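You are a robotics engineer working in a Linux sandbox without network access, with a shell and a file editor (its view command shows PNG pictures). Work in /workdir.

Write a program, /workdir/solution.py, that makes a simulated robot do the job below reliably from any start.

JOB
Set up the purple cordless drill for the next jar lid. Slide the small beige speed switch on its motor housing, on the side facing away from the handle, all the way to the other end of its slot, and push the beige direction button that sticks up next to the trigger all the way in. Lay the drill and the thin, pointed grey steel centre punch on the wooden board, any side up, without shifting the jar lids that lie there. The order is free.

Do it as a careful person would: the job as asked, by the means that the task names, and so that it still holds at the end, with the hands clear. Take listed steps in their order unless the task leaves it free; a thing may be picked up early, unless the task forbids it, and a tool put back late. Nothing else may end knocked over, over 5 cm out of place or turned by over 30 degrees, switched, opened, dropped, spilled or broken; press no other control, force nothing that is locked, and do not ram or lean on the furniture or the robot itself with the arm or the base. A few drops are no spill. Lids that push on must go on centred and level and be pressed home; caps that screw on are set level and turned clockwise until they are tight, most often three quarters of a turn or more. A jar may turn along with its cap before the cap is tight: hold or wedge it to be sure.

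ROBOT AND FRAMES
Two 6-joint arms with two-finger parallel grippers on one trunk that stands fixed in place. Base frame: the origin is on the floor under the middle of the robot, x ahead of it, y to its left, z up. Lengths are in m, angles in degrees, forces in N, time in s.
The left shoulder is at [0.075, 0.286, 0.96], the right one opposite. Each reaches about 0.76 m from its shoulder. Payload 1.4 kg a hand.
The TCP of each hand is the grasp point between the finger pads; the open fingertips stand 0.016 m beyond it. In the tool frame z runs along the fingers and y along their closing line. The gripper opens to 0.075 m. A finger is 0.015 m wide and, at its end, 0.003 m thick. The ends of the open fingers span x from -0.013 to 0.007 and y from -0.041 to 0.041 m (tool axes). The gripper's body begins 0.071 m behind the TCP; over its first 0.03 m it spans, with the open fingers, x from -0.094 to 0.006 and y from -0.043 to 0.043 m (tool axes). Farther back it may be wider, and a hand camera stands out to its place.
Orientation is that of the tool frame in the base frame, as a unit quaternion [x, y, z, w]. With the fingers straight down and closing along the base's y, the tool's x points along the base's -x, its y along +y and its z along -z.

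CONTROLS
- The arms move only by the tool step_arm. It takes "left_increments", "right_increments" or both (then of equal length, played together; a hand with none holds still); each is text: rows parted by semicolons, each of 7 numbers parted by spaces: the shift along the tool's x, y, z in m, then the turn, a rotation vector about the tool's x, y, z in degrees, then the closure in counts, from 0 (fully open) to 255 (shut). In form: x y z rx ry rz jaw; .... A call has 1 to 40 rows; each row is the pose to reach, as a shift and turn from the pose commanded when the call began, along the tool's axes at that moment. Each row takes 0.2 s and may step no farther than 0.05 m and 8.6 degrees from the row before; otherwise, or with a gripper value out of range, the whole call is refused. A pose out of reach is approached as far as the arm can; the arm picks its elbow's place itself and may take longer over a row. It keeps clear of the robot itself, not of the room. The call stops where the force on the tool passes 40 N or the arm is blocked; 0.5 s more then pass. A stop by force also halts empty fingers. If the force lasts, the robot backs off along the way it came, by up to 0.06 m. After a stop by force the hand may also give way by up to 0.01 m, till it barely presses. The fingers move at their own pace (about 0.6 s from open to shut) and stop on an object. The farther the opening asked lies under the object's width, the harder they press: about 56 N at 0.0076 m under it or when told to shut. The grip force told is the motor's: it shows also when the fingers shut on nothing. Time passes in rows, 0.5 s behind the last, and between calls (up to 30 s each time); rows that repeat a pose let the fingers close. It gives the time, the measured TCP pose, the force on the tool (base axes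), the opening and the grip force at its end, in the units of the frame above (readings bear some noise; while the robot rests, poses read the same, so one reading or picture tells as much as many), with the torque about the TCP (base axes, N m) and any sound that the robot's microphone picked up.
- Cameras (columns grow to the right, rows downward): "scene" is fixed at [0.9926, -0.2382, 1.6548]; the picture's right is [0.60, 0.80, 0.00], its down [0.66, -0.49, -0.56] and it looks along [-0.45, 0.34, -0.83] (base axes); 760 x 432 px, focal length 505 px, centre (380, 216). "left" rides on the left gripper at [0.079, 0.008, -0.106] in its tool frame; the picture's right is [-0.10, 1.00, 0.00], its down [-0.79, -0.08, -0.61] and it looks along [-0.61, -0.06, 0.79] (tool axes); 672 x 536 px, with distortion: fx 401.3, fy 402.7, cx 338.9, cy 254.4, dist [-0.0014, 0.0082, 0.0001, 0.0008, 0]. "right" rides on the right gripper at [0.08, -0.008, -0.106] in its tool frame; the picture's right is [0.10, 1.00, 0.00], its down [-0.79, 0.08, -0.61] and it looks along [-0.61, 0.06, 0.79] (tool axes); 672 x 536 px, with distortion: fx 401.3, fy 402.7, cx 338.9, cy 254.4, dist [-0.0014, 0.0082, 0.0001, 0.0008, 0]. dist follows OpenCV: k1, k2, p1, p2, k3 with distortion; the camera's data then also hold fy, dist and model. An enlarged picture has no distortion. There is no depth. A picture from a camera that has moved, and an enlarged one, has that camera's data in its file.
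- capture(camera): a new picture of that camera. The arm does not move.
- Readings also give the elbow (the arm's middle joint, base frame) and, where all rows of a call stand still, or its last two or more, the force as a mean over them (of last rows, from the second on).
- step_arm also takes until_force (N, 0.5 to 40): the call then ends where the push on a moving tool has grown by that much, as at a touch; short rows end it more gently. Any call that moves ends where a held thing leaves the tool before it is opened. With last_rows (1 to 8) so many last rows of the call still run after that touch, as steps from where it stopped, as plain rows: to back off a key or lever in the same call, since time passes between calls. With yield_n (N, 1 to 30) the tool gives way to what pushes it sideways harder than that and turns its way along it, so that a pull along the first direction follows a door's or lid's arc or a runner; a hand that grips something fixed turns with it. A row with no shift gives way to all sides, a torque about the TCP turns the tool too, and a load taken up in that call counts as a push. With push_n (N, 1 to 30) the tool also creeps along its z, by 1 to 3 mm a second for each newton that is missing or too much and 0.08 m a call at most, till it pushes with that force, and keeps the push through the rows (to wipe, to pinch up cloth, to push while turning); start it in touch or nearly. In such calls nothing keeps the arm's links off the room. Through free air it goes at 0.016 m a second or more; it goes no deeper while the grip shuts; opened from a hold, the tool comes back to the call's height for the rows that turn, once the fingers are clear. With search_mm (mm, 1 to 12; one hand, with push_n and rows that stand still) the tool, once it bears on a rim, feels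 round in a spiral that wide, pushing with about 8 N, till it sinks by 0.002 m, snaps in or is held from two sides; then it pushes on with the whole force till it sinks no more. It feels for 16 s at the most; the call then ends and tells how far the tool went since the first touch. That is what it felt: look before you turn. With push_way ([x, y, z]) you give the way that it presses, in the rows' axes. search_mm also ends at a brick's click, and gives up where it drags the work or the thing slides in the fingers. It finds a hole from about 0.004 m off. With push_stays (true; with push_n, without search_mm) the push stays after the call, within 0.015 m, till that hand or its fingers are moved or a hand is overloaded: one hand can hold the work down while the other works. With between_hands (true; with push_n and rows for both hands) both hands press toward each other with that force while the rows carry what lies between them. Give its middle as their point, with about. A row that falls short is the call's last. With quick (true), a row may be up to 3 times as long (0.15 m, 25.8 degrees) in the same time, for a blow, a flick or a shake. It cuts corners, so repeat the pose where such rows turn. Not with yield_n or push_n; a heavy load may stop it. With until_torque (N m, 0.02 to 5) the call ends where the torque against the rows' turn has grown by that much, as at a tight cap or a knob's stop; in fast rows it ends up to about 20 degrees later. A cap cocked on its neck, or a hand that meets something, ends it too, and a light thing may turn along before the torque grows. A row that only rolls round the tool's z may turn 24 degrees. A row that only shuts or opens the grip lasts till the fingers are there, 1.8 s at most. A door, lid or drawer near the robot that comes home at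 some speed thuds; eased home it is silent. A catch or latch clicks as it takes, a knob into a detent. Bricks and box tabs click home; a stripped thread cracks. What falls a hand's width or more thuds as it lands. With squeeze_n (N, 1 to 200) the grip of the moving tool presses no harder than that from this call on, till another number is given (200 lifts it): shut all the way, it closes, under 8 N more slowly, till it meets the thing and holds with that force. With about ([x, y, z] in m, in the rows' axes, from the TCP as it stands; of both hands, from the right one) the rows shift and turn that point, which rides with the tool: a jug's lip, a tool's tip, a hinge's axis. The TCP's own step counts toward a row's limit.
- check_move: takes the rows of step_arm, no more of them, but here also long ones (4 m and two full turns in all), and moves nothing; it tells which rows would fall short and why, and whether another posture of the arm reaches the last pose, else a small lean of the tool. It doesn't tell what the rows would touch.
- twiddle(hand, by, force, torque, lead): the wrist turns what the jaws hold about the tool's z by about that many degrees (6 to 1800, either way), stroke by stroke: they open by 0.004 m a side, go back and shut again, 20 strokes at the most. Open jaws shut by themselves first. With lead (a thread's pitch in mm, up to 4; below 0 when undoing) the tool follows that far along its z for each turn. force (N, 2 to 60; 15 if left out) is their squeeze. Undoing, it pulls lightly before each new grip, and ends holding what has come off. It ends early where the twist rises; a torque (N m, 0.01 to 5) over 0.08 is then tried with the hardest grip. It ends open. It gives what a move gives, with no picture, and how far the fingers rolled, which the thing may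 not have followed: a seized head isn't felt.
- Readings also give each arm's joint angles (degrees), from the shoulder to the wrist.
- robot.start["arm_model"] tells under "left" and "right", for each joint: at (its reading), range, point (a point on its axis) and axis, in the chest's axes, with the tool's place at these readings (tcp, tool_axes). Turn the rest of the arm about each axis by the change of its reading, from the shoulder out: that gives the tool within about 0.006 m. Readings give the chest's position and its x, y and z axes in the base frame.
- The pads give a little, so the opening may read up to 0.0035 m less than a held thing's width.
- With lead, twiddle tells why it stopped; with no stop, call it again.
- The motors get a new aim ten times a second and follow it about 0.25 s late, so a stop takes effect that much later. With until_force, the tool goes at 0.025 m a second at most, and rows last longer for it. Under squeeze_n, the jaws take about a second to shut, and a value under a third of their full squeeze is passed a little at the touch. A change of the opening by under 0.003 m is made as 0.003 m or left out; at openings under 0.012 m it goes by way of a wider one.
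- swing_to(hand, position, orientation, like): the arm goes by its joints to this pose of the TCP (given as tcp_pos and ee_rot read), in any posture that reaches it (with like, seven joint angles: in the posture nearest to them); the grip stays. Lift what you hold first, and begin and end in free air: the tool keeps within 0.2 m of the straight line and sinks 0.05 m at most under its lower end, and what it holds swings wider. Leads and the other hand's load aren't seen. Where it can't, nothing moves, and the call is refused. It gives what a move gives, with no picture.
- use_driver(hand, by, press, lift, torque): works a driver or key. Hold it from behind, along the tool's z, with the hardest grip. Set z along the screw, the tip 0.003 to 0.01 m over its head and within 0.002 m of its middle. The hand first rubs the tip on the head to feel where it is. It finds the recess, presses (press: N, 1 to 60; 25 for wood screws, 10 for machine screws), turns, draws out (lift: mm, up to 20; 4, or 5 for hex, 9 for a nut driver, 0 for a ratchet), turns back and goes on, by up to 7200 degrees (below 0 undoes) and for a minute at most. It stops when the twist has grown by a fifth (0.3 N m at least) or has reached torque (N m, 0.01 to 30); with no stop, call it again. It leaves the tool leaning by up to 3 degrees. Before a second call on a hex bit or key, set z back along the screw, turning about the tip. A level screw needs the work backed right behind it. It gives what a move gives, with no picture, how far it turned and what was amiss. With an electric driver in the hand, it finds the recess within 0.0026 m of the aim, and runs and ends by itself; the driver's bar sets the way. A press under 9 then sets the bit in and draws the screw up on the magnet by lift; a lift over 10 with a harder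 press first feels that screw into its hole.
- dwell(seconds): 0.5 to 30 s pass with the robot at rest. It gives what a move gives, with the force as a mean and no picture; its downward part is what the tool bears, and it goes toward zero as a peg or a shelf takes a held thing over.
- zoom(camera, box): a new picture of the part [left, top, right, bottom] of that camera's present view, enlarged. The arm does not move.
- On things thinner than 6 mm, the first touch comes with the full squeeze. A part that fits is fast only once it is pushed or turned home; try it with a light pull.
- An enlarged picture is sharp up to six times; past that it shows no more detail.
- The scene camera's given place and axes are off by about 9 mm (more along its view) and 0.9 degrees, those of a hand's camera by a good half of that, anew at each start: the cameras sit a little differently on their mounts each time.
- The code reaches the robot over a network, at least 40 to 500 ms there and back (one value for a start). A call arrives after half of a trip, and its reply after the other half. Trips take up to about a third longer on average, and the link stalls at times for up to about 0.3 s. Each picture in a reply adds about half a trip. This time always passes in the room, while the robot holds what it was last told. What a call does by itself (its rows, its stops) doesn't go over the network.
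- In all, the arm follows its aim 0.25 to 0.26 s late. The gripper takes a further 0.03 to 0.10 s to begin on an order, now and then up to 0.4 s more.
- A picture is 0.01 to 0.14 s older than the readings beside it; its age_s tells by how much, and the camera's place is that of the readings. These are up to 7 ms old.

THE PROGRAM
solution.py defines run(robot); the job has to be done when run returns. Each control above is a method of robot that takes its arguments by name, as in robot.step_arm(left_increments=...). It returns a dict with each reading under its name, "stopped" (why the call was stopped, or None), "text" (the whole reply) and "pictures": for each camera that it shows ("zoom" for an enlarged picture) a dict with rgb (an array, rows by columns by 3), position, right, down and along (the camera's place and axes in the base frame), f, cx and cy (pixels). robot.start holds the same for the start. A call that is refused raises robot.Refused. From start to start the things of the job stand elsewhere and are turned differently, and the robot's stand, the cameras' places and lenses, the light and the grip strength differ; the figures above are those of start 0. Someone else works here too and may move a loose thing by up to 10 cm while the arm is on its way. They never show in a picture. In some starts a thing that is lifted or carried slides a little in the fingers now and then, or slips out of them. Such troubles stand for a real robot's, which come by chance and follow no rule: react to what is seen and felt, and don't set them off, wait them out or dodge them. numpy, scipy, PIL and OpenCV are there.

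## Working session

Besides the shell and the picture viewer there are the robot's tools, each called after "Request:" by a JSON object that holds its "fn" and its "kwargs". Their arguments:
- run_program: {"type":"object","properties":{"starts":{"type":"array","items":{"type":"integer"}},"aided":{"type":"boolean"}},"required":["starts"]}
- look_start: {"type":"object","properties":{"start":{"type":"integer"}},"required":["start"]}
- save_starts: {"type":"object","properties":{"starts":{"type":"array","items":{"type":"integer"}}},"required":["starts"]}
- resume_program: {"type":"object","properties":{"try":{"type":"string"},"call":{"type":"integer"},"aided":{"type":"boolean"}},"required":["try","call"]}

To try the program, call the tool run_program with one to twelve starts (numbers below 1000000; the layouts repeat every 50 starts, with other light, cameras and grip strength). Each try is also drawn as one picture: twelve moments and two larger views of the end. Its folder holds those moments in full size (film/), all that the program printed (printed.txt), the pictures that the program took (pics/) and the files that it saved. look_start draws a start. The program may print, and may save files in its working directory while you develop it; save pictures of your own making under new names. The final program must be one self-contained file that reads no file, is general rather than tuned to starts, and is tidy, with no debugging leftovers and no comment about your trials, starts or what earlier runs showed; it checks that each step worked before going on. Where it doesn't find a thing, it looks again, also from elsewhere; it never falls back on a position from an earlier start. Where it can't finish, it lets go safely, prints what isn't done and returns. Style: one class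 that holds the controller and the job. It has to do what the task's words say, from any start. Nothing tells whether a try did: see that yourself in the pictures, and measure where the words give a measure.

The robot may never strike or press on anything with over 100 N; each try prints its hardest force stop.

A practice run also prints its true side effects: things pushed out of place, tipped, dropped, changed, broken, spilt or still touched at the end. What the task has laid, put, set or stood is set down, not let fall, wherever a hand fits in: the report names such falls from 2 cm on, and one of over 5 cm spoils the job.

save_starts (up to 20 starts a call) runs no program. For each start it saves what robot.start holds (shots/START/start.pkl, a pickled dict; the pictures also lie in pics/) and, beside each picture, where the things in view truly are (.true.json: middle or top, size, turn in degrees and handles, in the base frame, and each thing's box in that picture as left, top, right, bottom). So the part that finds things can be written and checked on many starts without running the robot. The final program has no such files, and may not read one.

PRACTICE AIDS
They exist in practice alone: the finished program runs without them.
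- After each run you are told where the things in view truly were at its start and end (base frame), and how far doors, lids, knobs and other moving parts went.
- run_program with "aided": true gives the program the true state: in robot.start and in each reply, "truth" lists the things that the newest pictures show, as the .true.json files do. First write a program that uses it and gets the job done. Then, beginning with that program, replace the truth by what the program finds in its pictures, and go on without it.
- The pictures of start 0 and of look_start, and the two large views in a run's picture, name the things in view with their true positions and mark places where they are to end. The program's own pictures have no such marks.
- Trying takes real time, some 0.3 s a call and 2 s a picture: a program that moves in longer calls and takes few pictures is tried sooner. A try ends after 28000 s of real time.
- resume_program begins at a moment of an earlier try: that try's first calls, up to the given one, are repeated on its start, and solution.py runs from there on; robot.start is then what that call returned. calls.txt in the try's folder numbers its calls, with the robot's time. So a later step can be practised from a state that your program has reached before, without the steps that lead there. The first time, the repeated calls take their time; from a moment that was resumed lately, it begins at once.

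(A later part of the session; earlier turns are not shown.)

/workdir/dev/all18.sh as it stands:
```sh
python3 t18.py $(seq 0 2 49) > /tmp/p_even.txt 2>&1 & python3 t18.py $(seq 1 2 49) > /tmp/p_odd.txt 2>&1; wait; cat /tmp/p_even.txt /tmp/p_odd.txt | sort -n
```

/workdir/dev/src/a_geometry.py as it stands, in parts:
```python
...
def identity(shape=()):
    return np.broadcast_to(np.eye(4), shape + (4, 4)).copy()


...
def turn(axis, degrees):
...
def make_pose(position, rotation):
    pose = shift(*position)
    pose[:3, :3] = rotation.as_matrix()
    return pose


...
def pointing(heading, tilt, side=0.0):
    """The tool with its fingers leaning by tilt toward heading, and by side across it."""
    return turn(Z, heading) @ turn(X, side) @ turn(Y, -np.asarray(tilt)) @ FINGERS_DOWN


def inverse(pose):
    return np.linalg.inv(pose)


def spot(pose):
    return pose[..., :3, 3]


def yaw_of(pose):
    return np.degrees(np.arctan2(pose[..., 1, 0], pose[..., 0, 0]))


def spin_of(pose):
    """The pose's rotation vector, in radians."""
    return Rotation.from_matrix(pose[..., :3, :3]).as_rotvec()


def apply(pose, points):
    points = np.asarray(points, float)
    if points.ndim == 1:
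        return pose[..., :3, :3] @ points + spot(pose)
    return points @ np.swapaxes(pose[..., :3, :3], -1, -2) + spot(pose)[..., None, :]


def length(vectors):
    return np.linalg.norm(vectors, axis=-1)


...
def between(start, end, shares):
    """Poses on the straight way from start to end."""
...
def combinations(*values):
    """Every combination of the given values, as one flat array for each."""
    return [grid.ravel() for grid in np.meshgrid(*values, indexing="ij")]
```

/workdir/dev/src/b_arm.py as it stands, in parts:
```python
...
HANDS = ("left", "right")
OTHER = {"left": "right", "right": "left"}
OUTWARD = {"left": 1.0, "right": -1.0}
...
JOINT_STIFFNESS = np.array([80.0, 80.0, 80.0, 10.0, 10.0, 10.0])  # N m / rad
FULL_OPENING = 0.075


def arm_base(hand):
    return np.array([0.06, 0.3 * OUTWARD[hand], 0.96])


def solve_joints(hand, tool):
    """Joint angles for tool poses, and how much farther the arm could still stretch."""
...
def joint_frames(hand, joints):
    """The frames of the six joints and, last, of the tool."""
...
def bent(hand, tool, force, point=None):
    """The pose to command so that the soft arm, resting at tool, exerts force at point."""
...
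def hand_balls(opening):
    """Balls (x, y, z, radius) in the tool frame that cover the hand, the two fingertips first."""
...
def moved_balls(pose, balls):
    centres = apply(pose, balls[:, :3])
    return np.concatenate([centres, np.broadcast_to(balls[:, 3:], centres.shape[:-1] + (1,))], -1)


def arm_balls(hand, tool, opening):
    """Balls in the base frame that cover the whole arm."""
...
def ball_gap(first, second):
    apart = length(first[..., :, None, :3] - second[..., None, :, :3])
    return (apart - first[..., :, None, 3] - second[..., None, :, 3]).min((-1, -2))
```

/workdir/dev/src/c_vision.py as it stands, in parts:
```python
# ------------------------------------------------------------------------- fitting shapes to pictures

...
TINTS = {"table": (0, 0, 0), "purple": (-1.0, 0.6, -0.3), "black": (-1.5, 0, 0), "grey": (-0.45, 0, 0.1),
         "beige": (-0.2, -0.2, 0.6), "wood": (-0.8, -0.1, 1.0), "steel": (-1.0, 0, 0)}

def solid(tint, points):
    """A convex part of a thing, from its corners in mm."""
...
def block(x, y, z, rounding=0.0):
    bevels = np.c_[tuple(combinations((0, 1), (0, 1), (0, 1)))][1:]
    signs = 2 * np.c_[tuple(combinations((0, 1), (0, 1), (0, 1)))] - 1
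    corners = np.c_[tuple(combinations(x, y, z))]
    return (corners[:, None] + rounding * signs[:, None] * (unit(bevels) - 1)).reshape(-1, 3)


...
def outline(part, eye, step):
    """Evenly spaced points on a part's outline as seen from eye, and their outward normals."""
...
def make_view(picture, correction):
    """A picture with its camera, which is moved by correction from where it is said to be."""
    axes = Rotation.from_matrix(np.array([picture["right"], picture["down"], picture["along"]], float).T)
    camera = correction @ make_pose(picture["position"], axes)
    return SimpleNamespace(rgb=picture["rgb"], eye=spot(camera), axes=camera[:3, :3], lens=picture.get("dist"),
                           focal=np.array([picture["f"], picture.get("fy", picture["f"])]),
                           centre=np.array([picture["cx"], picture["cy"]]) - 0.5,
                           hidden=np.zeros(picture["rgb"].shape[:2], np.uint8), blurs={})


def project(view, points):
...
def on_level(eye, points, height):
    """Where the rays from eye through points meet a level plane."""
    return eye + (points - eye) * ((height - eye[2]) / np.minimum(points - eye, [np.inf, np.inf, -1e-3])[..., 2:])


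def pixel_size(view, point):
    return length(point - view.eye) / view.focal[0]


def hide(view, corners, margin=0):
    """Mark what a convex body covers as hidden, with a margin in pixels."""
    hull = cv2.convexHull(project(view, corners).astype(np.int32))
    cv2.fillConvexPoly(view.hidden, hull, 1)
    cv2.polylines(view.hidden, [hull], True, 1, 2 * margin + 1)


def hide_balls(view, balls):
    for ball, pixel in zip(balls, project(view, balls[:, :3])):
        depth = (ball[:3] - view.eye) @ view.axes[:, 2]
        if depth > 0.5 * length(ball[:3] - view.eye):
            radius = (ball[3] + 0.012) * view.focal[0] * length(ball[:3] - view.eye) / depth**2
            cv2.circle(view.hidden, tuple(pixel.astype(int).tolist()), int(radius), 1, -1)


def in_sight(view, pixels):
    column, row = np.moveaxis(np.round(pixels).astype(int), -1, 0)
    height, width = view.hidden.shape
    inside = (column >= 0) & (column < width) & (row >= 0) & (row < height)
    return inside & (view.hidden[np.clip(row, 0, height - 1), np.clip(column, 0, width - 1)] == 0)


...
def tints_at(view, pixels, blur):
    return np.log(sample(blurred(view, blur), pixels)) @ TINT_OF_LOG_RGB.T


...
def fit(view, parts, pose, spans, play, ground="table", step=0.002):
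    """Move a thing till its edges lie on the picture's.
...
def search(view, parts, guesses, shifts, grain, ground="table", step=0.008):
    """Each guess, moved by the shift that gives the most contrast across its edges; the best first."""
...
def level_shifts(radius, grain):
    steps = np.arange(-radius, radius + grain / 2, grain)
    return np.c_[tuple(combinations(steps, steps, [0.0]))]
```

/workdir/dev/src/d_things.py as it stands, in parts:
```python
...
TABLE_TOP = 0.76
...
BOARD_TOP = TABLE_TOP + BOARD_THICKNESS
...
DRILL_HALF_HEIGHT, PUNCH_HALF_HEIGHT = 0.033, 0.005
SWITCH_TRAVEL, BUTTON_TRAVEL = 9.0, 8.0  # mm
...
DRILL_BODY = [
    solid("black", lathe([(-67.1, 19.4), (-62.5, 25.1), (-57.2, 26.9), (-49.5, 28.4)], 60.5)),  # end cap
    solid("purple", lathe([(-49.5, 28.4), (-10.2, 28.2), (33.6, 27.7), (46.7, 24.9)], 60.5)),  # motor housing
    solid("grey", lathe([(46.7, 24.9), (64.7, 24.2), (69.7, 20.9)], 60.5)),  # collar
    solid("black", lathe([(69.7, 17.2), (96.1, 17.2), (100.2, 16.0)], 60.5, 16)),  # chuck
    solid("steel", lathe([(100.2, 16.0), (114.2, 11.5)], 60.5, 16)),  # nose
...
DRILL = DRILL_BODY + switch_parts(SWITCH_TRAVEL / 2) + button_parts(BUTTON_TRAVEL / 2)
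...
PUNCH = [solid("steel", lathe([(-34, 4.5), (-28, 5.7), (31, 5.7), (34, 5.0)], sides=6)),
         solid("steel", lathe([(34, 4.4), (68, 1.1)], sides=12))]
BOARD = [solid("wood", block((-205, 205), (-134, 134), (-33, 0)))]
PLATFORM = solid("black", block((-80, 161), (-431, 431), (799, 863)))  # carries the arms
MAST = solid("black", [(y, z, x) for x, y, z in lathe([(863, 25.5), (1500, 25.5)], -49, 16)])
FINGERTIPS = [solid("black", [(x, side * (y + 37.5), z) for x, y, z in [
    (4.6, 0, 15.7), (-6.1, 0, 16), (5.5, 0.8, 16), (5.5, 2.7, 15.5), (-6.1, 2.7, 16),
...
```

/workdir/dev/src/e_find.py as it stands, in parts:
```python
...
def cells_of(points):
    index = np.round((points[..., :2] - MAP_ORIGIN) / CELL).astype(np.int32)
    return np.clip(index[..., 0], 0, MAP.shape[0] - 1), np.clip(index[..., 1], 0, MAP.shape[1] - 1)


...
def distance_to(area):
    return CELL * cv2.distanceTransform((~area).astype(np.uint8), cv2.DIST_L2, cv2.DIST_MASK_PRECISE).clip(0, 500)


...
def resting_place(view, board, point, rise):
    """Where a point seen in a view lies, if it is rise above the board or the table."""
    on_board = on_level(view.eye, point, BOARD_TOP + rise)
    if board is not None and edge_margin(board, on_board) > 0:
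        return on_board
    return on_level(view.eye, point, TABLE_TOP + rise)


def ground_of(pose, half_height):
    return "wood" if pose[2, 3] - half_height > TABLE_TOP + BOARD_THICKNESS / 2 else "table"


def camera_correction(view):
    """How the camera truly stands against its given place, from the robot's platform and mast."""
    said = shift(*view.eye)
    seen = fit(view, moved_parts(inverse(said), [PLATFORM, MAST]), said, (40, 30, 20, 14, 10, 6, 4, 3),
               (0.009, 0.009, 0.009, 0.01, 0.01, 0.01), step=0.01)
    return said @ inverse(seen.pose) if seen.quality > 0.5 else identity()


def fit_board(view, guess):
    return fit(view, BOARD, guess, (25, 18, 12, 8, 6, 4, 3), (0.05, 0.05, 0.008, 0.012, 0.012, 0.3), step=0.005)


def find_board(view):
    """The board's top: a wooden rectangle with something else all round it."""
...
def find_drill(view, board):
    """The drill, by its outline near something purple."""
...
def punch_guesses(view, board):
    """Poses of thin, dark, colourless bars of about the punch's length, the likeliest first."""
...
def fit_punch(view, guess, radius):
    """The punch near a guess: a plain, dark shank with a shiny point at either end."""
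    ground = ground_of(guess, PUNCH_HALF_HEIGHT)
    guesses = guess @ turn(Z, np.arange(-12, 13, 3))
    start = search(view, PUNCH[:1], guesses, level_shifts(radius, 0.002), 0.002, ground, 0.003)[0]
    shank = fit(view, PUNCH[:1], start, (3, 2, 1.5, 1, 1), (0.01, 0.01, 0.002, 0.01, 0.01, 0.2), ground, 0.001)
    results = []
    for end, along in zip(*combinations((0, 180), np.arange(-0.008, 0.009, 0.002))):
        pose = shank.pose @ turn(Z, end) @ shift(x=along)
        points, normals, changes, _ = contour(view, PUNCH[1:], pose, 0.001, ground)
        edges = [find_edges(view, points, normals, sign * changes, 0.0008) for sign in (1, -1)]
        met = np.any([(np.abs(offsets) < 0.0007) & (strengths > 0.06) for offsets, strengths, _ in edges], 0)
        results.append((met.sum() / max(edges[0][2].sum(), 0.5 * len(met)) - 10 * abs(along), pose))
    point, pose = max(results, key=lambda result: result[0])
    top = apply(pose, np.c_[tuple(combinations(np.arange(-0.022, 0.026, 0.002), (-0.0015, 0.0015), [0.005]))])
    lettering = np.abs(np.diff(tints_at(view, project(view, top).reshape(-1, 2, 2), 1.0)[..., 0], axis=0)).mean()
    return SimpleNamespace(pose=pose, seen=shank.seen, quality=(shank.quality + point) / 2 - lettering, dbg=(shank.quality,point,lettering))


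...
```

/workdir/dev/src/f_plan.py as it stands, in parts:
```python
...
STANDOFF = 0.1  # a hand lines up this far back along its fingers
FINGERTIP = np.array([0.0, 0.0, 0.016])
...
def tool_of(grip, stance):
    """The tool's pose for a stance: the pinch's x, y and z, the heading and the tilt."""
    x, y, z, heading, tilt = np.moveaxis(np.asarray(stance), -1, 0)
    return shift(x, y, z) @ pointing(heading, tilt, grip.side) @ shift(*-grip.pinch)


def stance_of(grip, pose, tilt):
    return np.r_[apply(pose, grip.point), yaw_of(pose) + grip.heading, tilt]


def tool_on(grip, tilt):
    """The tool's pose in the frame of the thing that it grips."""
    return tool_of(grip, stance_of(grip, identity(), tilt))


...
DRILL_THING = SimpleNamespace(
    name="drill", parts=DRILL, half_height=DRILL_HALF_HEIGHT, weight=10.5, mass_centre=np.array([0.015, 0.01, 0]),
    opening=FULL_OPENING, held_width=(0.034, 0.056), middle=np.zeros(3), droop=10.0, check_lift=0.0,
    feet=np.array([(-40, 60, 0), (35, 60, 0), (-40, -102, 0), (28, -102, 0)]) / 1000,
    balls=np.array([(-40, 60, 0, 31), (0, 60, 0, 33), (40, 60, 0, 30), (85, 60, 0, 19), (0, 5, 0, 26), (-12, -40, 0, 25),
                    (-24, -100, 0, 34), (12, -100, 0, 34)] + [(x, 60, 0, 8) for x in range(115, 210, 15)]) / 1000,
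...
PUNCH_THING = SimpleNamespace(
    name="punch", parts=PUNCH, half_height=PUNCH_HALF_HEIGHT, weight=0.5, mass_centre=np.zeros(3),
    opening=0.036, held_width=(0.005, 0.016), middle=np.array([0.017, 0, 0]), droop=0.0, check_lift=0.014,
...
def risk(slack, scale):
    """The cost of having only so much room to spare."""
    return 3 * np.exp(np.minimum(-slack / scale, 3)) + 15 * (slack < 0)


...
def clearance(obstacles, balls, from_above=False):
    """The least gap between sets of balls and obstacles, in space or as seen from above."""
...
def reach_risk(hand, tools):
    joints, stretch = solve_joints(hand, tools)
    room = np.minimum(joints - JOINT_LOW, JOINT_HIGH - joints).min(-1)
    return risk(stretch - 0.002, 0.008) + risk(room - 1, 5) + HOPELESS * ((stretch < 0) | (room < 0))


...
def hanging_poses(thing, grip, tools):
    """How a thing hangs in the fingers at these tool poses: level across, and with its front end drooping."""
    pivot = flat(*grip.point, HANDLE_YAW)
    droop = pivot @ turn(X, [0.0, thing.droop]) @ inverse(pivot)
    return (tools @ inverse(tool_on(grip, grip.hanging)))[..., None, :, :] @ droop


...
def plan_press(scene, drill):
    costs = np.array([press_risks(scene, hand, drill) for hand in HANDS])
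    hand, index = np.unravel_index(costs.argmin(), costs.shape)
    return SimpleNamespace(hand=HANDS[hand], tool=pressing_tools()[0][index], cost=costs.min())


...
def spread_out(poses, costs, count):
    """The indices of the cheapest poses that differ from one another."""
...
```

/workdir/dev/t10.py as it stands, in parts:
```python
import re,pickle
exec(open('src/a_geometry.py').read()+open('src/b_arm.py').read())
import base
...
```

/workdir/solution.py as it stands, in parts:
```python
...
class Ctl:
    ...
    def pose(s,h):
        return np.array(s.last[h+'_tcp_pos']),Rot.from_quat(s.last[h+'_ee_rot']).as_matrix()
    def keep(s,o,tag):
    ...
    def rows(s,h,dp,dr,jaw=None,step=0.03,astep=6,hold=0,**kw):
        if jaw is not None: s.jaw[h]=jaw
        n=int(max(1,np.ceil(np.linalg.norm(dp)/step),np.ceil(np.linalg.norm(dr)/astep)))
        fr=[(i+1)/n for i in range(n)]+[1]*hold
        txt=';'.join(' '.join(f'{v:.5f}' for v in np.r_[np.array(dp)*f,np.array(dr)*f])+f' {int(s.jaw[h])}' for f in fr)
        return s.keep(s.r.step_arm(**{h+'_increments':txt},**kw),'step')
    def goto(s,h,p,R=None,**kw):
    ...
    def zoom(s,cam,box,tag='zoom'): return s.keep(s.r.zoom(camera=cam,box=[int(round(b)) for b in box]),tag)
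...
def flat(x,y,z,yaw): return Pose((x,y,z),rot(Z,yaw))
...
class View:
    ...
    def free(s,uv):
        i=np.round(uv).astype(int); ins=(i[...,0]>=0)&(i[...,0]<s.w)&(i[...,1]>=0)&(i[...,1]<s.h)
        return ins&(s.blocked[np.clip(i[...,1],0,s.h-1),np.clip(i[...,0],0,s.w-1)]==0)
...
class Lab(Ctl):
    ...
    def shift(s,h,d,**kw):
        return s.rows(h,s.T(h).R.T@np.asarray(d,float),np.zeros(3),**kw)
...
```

View /workdir/view/m.png

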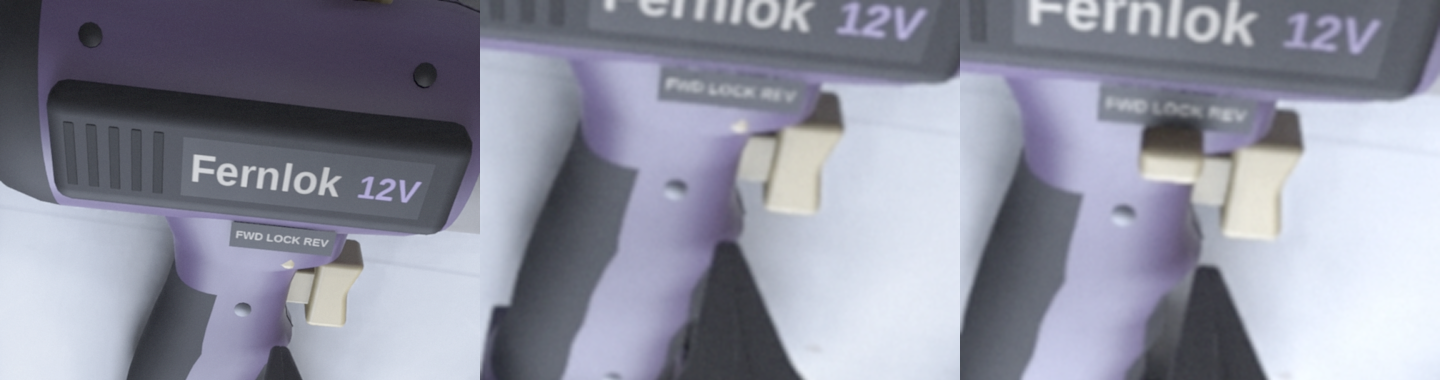

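```bash
cd /workdir/dev
python3 - <<'E'
p='src/c_vision.py'; s=open(p).read()
s=s.replace('''"steel": (-1.0, 0, 0)}''','''"steel": (-1.0, 0, 0), "unknown": (np.nan,) * 3}''')
open(p,'w').write(s)
p='src/d_things.py'; s=open(p).read()
a=s.index("FINGERTIPS = [")
s=s[:a]+'''

def gripper_parts(opening):
    """The gripper in the tool frame; only its fingertips have a known outline."""
    tip = [(4.6, 0, 15.7), (-6.1, 0, 16), (5.5, 0.8, 16), (5.5, 2.7, 15.5), (-6.1, 2.7, 16),
           (6, 0, -12), (6, 7.15, -12), (-28.4, 0, -12), (-28.4, 7.15, -12)]
    root = np.vstack([block((-29, 7), (-1, 8), (-10, -9)), block((-94, 7), (-1, 26), (-69, -55))])
    fingers = [solid(tint, [(x, side * (y + 500 * opening), z) for x, y, z in corners])
               for tint, corners in (("black", tip), ("unknown", root)) for side in (-1, 1)]
    return fingers + [solid("unknown", block((-94, 12), (-48, 48), (-85, -67)))]


'''
open(p,'w').write(s)
p='src/e_find.py'; s=open(p).read()
s=s.replace(", dbg=(shank.quality,point,lettering))",")")
s=s.rstrip()+'''


# ------------------------------------------------------------------------ measuring in a hand's view


def fit_fingertips(view, tool):
    """Where the open fingertips are seen, against where the hand's camera should see them."""
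    parts = gripper_parts(FULL_OPENING)
    across = np.arange(-0.014, 0.0141, 0.001)
    shifts = np.c_[tuple(combinations(across, across, np.arange(-0.02, 0.0201, 0.002)))] @ view.axes.T
    start = search(view, parts, [tool], shifts, 0.0012, step=0.002)[0]
    return fit(view, parts, start, (2, 1.5, 1, 0.7, 0.7), (0.01, 0.01, 0.01, 1e-5, 1e-5, 1e-5), step=0.0007)


def fit_drill_near(view, guess, radius):
    ground = ground_of(guess, DRILL_HALF_HEIGHT)
    rise, yaw = combinations((0, -0.01, 0.01), (0, -6, 6))
    starts = search(view, DRILL_BODY, guess @ flat(0, 0, rise, yaw), level_shifts(radius, 0.004), 0.004, ground)
    return max((fit(view, DRILL_BODY, start, (6, 5, 4, 3, 2, 1.5, 1, 1), (0.02, 0.02, 0.02, 0.06, 0.06, 0.15), ground)
                for start in (guess, starts[0])), key=lambda result: result.quality)


def fit_punch_near(view, guess, radius):
    ground = ground_of(guess, PUNCH_HALF_HEIGHT)
    rise, yaw = combinations((0, -0.008, 0.008), np.arange(-12, 13, 3))
    start = search(view, PUNCH[:1], guess @ flat(0, 0, rise, yaw), level_shifts(radius, 0.002), 0.002, ground, 0.003)[0]
    return fit(view, PUNCH[:1], start, (3, 2, 1.5, 1, 1), (0.01, 0.01, 0.004, 0.01, 0.01, 0.2), ground, 0.001)


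def beigeness(view, drill, points):
    """How beige, as against purple, rows of points on the drill (in mm) look; nan where they are hidden."""
    pixels = project(view, apply(drill, points / 1000))
    tints = tints_at(view, pixels, 1.0)
    return np.where(in_sight(view, pixels), tints[..., 2] - tints[..., 1], np.nan)


def button_sticks_up(view, drill):
    """Whether anything beige shows at the direction button, which sinks into the housing when it is in."""
    x, y = np.meshgrid(np.linspace(2.5, 9, 6), np.linspace(26.5, 31, 4))
    button, housing = (beigeness(view, drill, np.dstack([x + aside, y, np.full_like(x, 21.5)])) for aside in (0, -16))
    if np.isnan(button).any() or np.isnan(housing).all():
        raise RuntimeError("can't see the direction button")
    return np.mean(button - np.nanmedian(housing) > 0.3) > 0.25


def switch_position(view, drill):
    """How far (mm) the speed switch is from the front end of its slot."""
    x, z = np.meshgrid(np.arange(-10, 29.6, 0.5), (-3, 0, 3))
    profile = beigeness(view, drill, np.dstack([x, np.full_like(x, 92.1), z])).mean(0)
    places = np.arange(-3, SWITCH_TRAVEL + 3.1, 0.25)
    on_plate = np.abs(x[0] - (14.2 - places[:, None])) < 8
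    contrast = [np.nanmean(profile[on]) - np.nanmean(profile[~on]) for on in on_plate]
    if np.isnan(profile).mean() > 0.2 or max(contrast) < 0.3:
        raise RuntimeError("can't see the speed switch")
    return places[np.argmax(contrast)]


'''
open(p,'w').write(s)
p='src/f_plan.py'; s=open(p).read()
s=s.replace('name="drill", parts=DRILL,','name="drill", parts=DRILL, fit=fit_drill_near,').replace('name="punch", parts=PUNCH,','name="punch", parts=PUNCH, fit=fit_punch_near,')
s=s.rstrip()+'''


def plan_travel(scene, hand, start, goal, opening, other_arm):
    """Tool poses that take a free hand from start to goal: by its joints, and lifted over what is in the way."""
    shares = np.linspace(0, 1, 17)
    first, last = solve_joints(hand, np.array([start, goal]))[0]
    lift, pull = combinations((0, 0.03, 0.06, 0.1, 0.15), (0, 0.1, 0.2))
    hump = np.clip(4 * np.minimum(shares, 1 - shares), 0, 1)
    tools = joint_frames(hand, first + shares[:, None] * (last - first))[-1]
    offsets = pull[:, None, None] * (arm_base(hand) - spot(tools)) * (1, 1, 0) + lift[:, None, None] * UP
    ways = shift(*np.moveaxis(hump[:, None] * offsets, -1, 0)) @ tools
    inner = ways[:, 1:-1]
    gap = np.minimum(clearance(scene.obstacles.values(), moved_balls(inner, hand_balls(opening))),
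                     ball_gap(arm_balls(hand, inner, opening), other_arm))
    costs = (risk(gap, 0.02) + reach_risk(hand, inner)).mean(1) + 2 * lift + pull
    return np.concatenate([ways[costs.argmin(), 1:-1], goal[None]])


def parking_poses(hand, eye):
    """Tool poses beside the robot, first those in which the arm hides the least of the table from eye."""
    heading, radius = combinations(OUTWARD[hand] * np.arange(40, 116, 15), (0.24, 0.3))
    tools = shift(*arm_base(hand)[:2], 1.03) @ turn(Z, heading) @ shift(x=radius) @ FINGERS_DOWN
    shadows = on_level(eye, arm_balls(hand, tools, FULL_OPENING)[..., :3], TABLE_TOP)
    hiding = np.exp(-(length(shadows[..., :2] - (0.5, 0)) / 0.45)**4).sum(1)
    return tools[np.argsort(hiding + np.abs(np.abs(heading) - 70) / 50 + reach_risk(hand, tools))]


def poses_before_bare_table(scene, hand):
    """Tool poses in which a hand's camera sees its open fingertips against bare table, the best first."""
    x, y, heading = combinations(np.arange(0.22, 0.55, 0.04), np.arange(-0.5, 0.51, 0.04), np.arange(-90, 91, 30))
    tools = shift(x, y, 0.92) @ pointing(heading, 0)
    behind = on_level(apply(tools, HAND_CAMERA)[:, None], apply(tools, hand_balls(FULL_OPENING)[:4, :3]), TABLE_TOP)
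    costs = risk(distance_to(~scene.bare)[cells_of(behind)].min(1) - 0.02, 0.02) + length(spot(tools) - arm_base(hand))
    costs += reach_risk(hand, tools) + risk(clearance(scene.obstacles.values(), moved_balls(tools, hand_balls(FULL_OPENING))), 0.02)
    return tools[spread_out(tools, costs, 4)]


'''
open(p,'w').write(s)
p='src/b_arm.py'; s=open(p).read()
s=s.replace("FULL_OPENING = 0.075\n","FULL_OPENING = 0.075\nHAND_CAMERA = np.array([0.08, 0.0, -0.106])\n")
open(p,'w').write(s)
E
cat > src/g_job.py <<'E'
# ------------------------------------------------------------------------------------------- the job

FREE, LOADED, GENTLE = 0.035, 0.018, 0.008  # the length of a row
PRESS_FORCES = (12, 18, 24, 30)
SLIDE_FORCES = (12, 17, 22, 27, 32)
MOST_STEPS = 18


def stepped(ways, stride):
    """Rows no longer than stride through the same number of poses for each hand."""
    rows = []
    for starts, ends in zip(ways.swapaxes(0, 1), ways.swapaxes(0, 1)[1:]):
        longest = max(length(spot(ends - starts)).max(), 0.28 * length(spin_of(inverse(starts) @ ends)).max())
        shares = np.linspace(0, 1, int(longest / stride) + 2)[1:]
        rows.append([between(start, end, shares) for start, end in zip(starts, ends)])
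    return np.concatenate(rows, 1)


class DrillJob:
    """Controls the robot and does the job: look, plan, do one step, and look again."""

    def __init__(self, robot):
        self.robot = robot
        self.readings = robot.start
        self.skew = {hand: identity() for hand in HANDS}  # how each wrist is truly turned against its reading
        self.command = {hand: self.tool(hand) for hand in HANDS}
        self.opening = {hand: FULL_OPENING for hand in HANDS}
        self.mount = {}  # how far each hand's camera sits from its given place, in the tool frame
        self.scene_correction = None
        self.scene = SimpleNamespace(board=None, lids=[], poses={}, failures={hand: [] for hand in HANDS},
                                     obstacles=fixed_obstacles())
        self.button_in = False
        self.switch_way = -1  # along the drill's x; 0 once the switch is there
        self.switch_seen = False

    # ---- moving

    def tool(self, hand):
        read = make_pose(self.readings[hand + "_tcp_pos"], Rotation.from_quat(self.readings[hand + "_ee_rot"]))
        return read @ self.skew[hand]

    def arm(self, hand):
        return arm_balls(hand, self.tool(hand) @ inverse(self.skew[hand]), self.opening[hand])

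    def move(self, ways, stride):
        """Command one hand or both through poses."""
        rows = stepped(np.array([[self.command[hand], *way] for hand, way in ways.items()]), stride)
        for first in range(0, rows.shape[1], 40):
            increments = {}
            for hand, poses in zip(ways, rows[:, first:first + 40]):
                steps = self.skew[hand] @ inverse(self.command[hand]) @ poses @ inverse(self.skew[hand])
                closure = round(255 * (1 - self.opening[hand] / FULL_OPENING))
                increments[hand + "_increments"] = "; ".join(
                    " ".join(f"{value:.5f}" for value in row) + f" {closure}"
                    for row in np.c_[spot(steps), np.degrees(spin_of(steps))])
                self.command[hand] = poses[-1]
            self.readings = self.robot.step_arm(**increments)
            if self.readings["stopped"]:
                self.command.update({hand: self.tool(hand) for hand in ways})
                raise RuntimeError(f"a move was stopped: {self.readings['stopped']}")

    def set_opening(self, hand, opening):
        if opening != self.opening[hand]:
            self.opening[hand] = opening
            self.move({hand: [self.command[hand]]}, FREE)

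    def reach(self, hand, goal, stride, tolerance):
        """Bring a free hand to a pose. The soft arm stops short, so what is left is commanded again."""
        for _ in range(4):
            self.move({hand: [goal]}, stride)
            self.command[hand] = self.tool(hand)
            missing = length(spot(goal - self.command[hand]))
            if missing < tolerance or missing > 0.025:
                break
        if missing > tolerance + 0.006:
            raise RuntimeError(f"the {hand} hand stays {1000 * missing:.0f} mm off its aim")

    def travel(self, hand, goal):
        if length(goal - self.tool(hand)).max() > 0.2 or length(spot(goal - self.tool(hand))) > 0.03:
            self.move({hand: plan_travel(self.scene, hand, self.tool(hand), goal, self.opening[hand],
                                         self.arm(OTHER[hand]))}, FREE)
            self.command[hand] = self.tool(hand)

    def back_off(self, hand):
        """Draw a hand back along its fingers till it is clear of what it worked on."""
        self.move({hand: [self.tool(hand) @ shift(z=-STANDOFF)]}, LOADED)
        self.command[hand] = self.tool(hand)

    def touch_down(self, hand):
        """Lower a hand till it, or what it holds, rests on what is under it, and leave it barely pressing."""
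        stalled = 0
        for _ in range(14):
            height = self.tool(hand)[2, 3]
            self.move({hand: [shift(z=-0.005) @ self.command[hand]]}, GENTLE)
            lag = self.tool(hand)[2, 3] - self.command[hand][2, 3]
            stalled = stalled + 1 if height - self.tool(hand)[2, 3] < 0.002 else 0
            if stalled >= 2 and lag > 0.008:
                self.move({hand: [shift(z=lag - 0.003) @ self.command[hand]]}, GENTLE)
                return
        raise RuntimeError(f"the {hand} hand finds nothing to rest on")

    # ---- looking

    def view_of(self, camera, picture):
        """A picture with its camera set right and the robot marked as hidden."""
        if camera == "scene":
            view = make_view(picture, identity() if self.scene_correction is None else self.scene_correction)
        else:
            tool = self.tool(camera)
            read = tool @ inverse(self.skew[camera])
            view = make_view(picture, tool @ shift(*-self.mount.get(camera, np.zeros(3))) @ inverse(read))
            for part in gripper_parts(self.readings[camera + "_width"]):
                hide(view, apply(tool, part.corners), int(view.focal[0] * (0.015 if camera in self.mount else 0.08)))
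        for hand in HANDS:
            if hand != camera:
                hide_balls(view, self.arm(hand))
        if camera == "scene" and self.scene_correction is not None:
            for part in (PLATFORM, MAST):
                hide(view, part.corners, 3)
        return view

    def capture(self, camera):
        return self.view_of(camera, self.robot.capture(camera=camera)["pictures"][camera])

    def close_up(self, camera, view, point):
        """A sharp view of what lies round a point."""
        if camera != "scene":
            return view
        size = np.array(view.hidden.shape[::-1])
        half = np.array([0.11, 0.08]) / pixel_size(view, point)
        middle = np.clip(project(view, point), half, size - half)
        box = np.r_[middle - half, middle + half].astype(int).tolist()
        return self.view_of(camera, self.robot.zoom(camera=camera, box=box)["pictures"]["zoom"])

    def park(self, choice):
        eye = np.array(self.robot.start["pictures"]["scene"]["position"])
        for hand in sorted(HANDS, key=lambda hand: -OUTWARD[hand] * self.tool(hand)[1, 3]):
            poses = parking_poses(hand, eye)
            elsewhere = poses[length(spot(poses - poses[0])) > 0.15]
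            self.skew[hand] = identity()
            self.command[hand] = self.tool(hand)
            self.travel(hand, (poses, elsewhere)[choice][0])
            self.set_opening(hand, FULL_OPENING)

    def viewpoints(self):
        """Ever more views of the table: from the fixed camera with the arms out of its way, then from the hands."""
        for choice in (0, 1):
            self.park(choice)
            if self.scene_correction is None:
                self.scene_correction = camera_correction(self.capture("scene"))
            yield "scene", self.capture("scene")
        for hand in HANDS:
            for heading, radius in ((-40, 0.3), (-10, 0.3), (20, 0.3), (-45, 0.45), (-15, 0.45), (15, 0.45)):
                place = shift(*arm_base(hand)[:2], 1.0) @ turn(Z, OUTWARD[hand] * heading) @ shift(x=radius)
                self.travel(hand, place @ pointing(0, 100 * (radius - 0.45)))
                yield hand, self.capture(hand)
            self.park(0)

    def find_punch(self, camera, view, board):
        guesses = punch_guesses(view, board)[:12]
        if "punch" in self.scene.poses:
            guesses.sort(key=lambda guess: length(spot(guess - self.scene.poses["punch"])) > 0.06)
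        best = SimpleNamespace(pose=None, quality=0.4)
        for guess in guesses:
            found = fit_punch(self.close_up(camera, view, spot(guess)), guess, 0.02)
            if found.seen > 0.5 and found.quality > best.quality:
                centre = resting_place(view, board, spot(found.pose), PUNCH_HALF_HEIGHT)
                best = SimpleNamespace(pose=flat(*centre, yaw_of(found.pose)), quality=found.quality)
            if best.quality >= 0.5:
                break
        return best.pose

    def survey(self):
        """Find the board, the lids, the drill and the punch, and where the table is free."""
        board = drill = punch = None
        views = []
        for camera, view in self.viewpoints():
            views.append(view)
            board = find_board(view) if board is None else board
            drill = find_drill(view, board) if drill is None else drill
            if drill is not None:
                for part in DRILL:
                    hide(view, apply(drill, part.corners), 2)
            if board is not None:
                punch = self.find_punch(camera, view, board) if punch is None else punch
            missing = [name for name, pose in (("board", board), ("drill", drill), ("punch", punch)) if pose is None]
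            if not missing:
                self.park(0)
                self.scene = make_scene(self.scene, views, board, drill, punch)
                return
        raise RuntimeError("can't find the " + " and the ".join(missing))

    def calibrate(self, hand):
        """Find out how a hand's camera sits, from where it sees its own fingertips."""
        if hand in self.mount:
            return
        for pose in poses_before_bare_table(self.scene, hand):
            self.travel(hand, pose)
            tool = self.tool(hand)
            found = fit_fingertips(make_view(self.robot.capture(camera=hand)["pictures"][hand], identity()), tool)
            if found.quality > 0.75:
                self.mount[hand] = spot(inverse(tool) @ found.pose)
                return
        raise RuntimeError(f"can't make out the {hand} fingertips")

    def look(self, hand, thing, guess, radius):
        """Where a thing lies, seen from a hand. That it lies level tells how the wrist is skewed."""
        view = self.capture(hand)
        found = thing.fit(view, guess, radius)
        if found.quality < 0.4 or found.seen < 0.25:
            raise RuntimeError(f"the {thing.name} isn't where it was seen")
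        tool = self.tool(hand)
        righting = make_pose(spot(tool), Rotation.from_rotvec(np.cross(found.pose[:3, 2], UP))) @ shift(*-spot(tool))
        self.skew[hand] = self.skew[hand] @ inverse(tool) @ righting @ tool
        self.command[hand] = self.tool(hand)
        return SimpleNamespace(pose=righting @ found.pose, view=view, pose_in_view=found.pose)

    def line_up(self, hand, thing, tool, opening, backs):
        """Near a tool pose in a thing's frame along the fingers, with a look from each of these distances."""
        self.calibrate(hand)
        pose = self.scene.poses[thing.name]
        self.travel(hand, pose @ tool @ shift(z=-backs[0]))
        self.set_opening(hand, opening)
        for back in backs:
            self.reach(hand, pose @ tool @ shift(z=-back), LOADED, 0.001 + back / 15)
            seen = self.look(hand, thing, pose, 0.036 if back == backs[0] else 0.012)
            pose = seen.pose
        return seen

    # ---- handling

    def holds(self, hand, thing):
        return thing.held_width[0] < self.readings[hand + "_width"] < thing.held_width[1]

    def take(self, hand, thing, tool):
        """Grip a thing with this tool pose in its frame; returns the thing's pose."""
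        pose = self.line_up(hand, thing, tool, thing.opening, (STANDOFF, 0.045)).pose
        self.reach(hand, shift(z=thing.check_lift) @ pose @ tool, GENTLE, 0.002)
        if thing.check_lift:
            self.touch_down(hand)
        self.set_opening(hand, 0.0)
        if not self.holds(hand, thing):
            raise RuntimeError(f"the fingers missed the {thing.name}")
        return pose

    def let_go(self, hand, thing):
        """Set down what a hand holds, if anything, and take the hand away."""
        if self.opening[hand] == 0 and self.holds(hand, thing):
            self.touch_down(hand)
        self.set_opening(hand, thing.opening)
        self.back_off(hand)

    def bear(self, carry, stances, loads):
        """Lead a gripped thing through stances, with the arm stiffened against these shares of its weight."""
        hand, thing = carry.hand, carry.thing
        tools = tool_of(carry.grip, stances)
        centres = apply(hanging_poses(thing, carry.grip, tools)[:, 0], thing.mass_centre)
        self.move({hand: bent(hand, tools, thing.weight * np.outer(loads, UP), centres)}, LOADED)
        if not self.holds(hand, thing):
            raise RuntimeError(f"the {thing.name} slipped out of the fingers")

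    def board_has_moved(self):
        found = fit_board(self.capture("scene"), self.scene.board)
        corners = [on_level(self.scene.eye, apply(pose, BOARD[0].corners), BOARD_TOP) for pose in (found.pose, self.scene.board)]
        return found.seen > 0.25 and (found.quality < 0.4 or length(corners[0] - corners[1]).max() > 0.02)

    def carry(self, carry):
        """Take a thing, and carry or drag it along its route."""
        hand, thing, grip, route = carry.hand, carry.thing, carry.grip, carry.route.copy()
        try:
            pose = self.take(hand, thing, tool_on(grip, route[0, 4]))
            error = stance_of(grip, pose, route[0, 4]) - route[0]
            error[3] = (error[3] + 180) % 360 - 180
            route[:len(route) // 2] += error
            route[len(route) // 2:, 2] += error[2]
            airborne = np.isin(np.arange(len(route)), (1, 2)) * float(len(route) > 2)
            along = np.linspace(0, len(route) - 1, 6 * len(route) - 5)
            stances, loads = np.split(np.array([np.interp(along, np.arange(len(route)), values)
                                                for values in np.c_[route, 3 * airborne].T]).T, [5], 1)
            loads = np.minimum(loads[:, 0], 1)
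            self.bear(carry, stances[:-6], loads[:-6]) if len(route) > 2 else None
            stances[-1, 2] += 0.008
            self.bear(carry, stances[-7:], loads[-7:])
            self.scene.poses[thing.name] = carry.goal
        finally:
            self.let_go(hand, thing)

    def press_button(self):
        plan = plan_press(self.scene, self.scene.poses["drill"])
        hand = plan.hand
        try:
            seen = self.line_up(hand, DRILL_THING, plan.tool, 0.0, (STANDOFF, 0.045))
            for force in PRESS_FORCES:
                if not button_sticks_up(seen.view, seen.pose_in_view):
                    break
                seen = self.line_up(hand, DRILL_THING, plan.tool, 0.0, (0.018,))
                above = seen.pose @ plan.tool @ shift(z=-0.005)
                self.reach(hand, above, GENTLE, 0.001)
                pushed = shift(z=-BUTTON_TRAVEL / 1000) @ seen.pose @ plan.tool
                self.move({hand: [pushed, bent(hand, pushed, -force * UP, apply(pushed, FINGERTIP))]}, GENTLE)
                self.move({hand: [pushed, above]}, GENTLE)
                seen = self.line_up(hand, DRILL_THING, plan.tool, 0.0, (0.045,))
            self.button_in = not button_sticks_up(seen.view, seen.pose_in_view)
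        finally:
            self.back_off(hand)
E
cat > build.sh <<'E'
#!/bin/bash
cd /workdir/dev
if [ "$1" = final ]; then cat src/[a-y]_*.py > ../solution.py; else cat src/[a-y]_*.py z_debug.py $2 > ../solution.py; fi
python3 -m py_compile ../solution.py && wc -l ../solution.py
E
chmod +x build.sh
```

```text
(no output)
```

```bash
cd /workdir/dev; cat t17.py; cat tab.py; grep -n "import" ../runs/*/solution.py 2>/dev/null | head -3; ls ../runs/015_start1
```

```text
from t14 import *
ims=[];labs=[]
for i in (0,1,3,4,7,11,13,19,23,24,32,42):
    s=shot(i)
    if os.path.exists(f'/workdir/runs/015_start{i}') and i!=19:
        L=pickle.load(open(f'/workdir/runs/015_start{i}/log.pkl','rb')); k=[t for t,o in L].index('scene'); s={**L[k-1][1],**L[k][1]}
    v=sview(s); B=find_board(v); D=find_drill(v,B); seen0=top_view(v,TABLE_TOP)[1]
    for p in DRILL: hide(v,apply(D,p.corners),3)
    print(i,len(find_lids(v,B)))
    hide(v,apply(B,BOARD[0].corners),3)
    bare,seen=bare_table(v); hull=table_outline(bare|(seen0&~seen))
    im=sample(v.rgb,project(v,map_points(TABLE_TOP))).astype(float)
    im[~seen0]*=0.3; im[seen&~bare&hull]=(255,0,0); im[bare&hull]=im[bare&hull]*[.7,1,.7]; im[seen0&~seen]=im[seen0&~seen]*.5+[0,0,120]
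    ims.append(np.ascontiguousarray(im[::-1,::-1].astype(np.uint8))); labs.append(i)
mont(ims,4,'/workdir/view/maps.png',1.15,labs)
import json, pickle, numpy as np, glob
def truth(i):
    T={}
    for c in ['scene','left','right']:
        for t in json.load(open(f'/workdir/shots/{i}/pics/000_{c}.true.json'))['things']:
            T.setdefault(t['name'],t)
    return T
if __name__=='__main__':
    names=set()
    for i in range(35):
        T=truth(i); names|=set(T)
        s=pickle.load(open(f'/workdir/shots/{i}/start.pkl','rb'))
        e={'centre':None,'yaw':None,'size':None,'tilt':None,'now':None,'shut_open':None}
        d=T.get('cordless drill',e); p=T.get('centre punch',e); b=T.get('pine backing board',e)
        print(i,'drill',d['centre'],d['yaw'],d['tilt'],d['size'],'| punch',p['centre'],p['yaw'],'| board',b['centre'],b['yaw'],b['size'],'| sw',T.get('drill speed switch',e)['now'],T.get('drill direction switch',e)['now'])
    print(names)
    for i in range(35):
        s=pickle.load(open(f'/workdir/shots/{i}/start.pkl','rb'))
        print(i,s['left_tcp_pos'],s['left_ee_rot'],s['right_tcp_pos'],s['right_ee_rot'],s['pictures']['scene']['position'],s['pictures']['scene']['f'],s['pictures']['right']['f'],s['chest position'])
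../runs/004_start0/solution.py:1:import numpy as np, pickle, cv2
../runs/004_start0/solution.py:2:from scipy.spatial.transform import Rotation as Rot
../runs/005_start0/solution.py:1:import numpy as np, pickle, cv2
calls.txt
film
film.png
log.pkl
pics
printed.txt
solution.py
```

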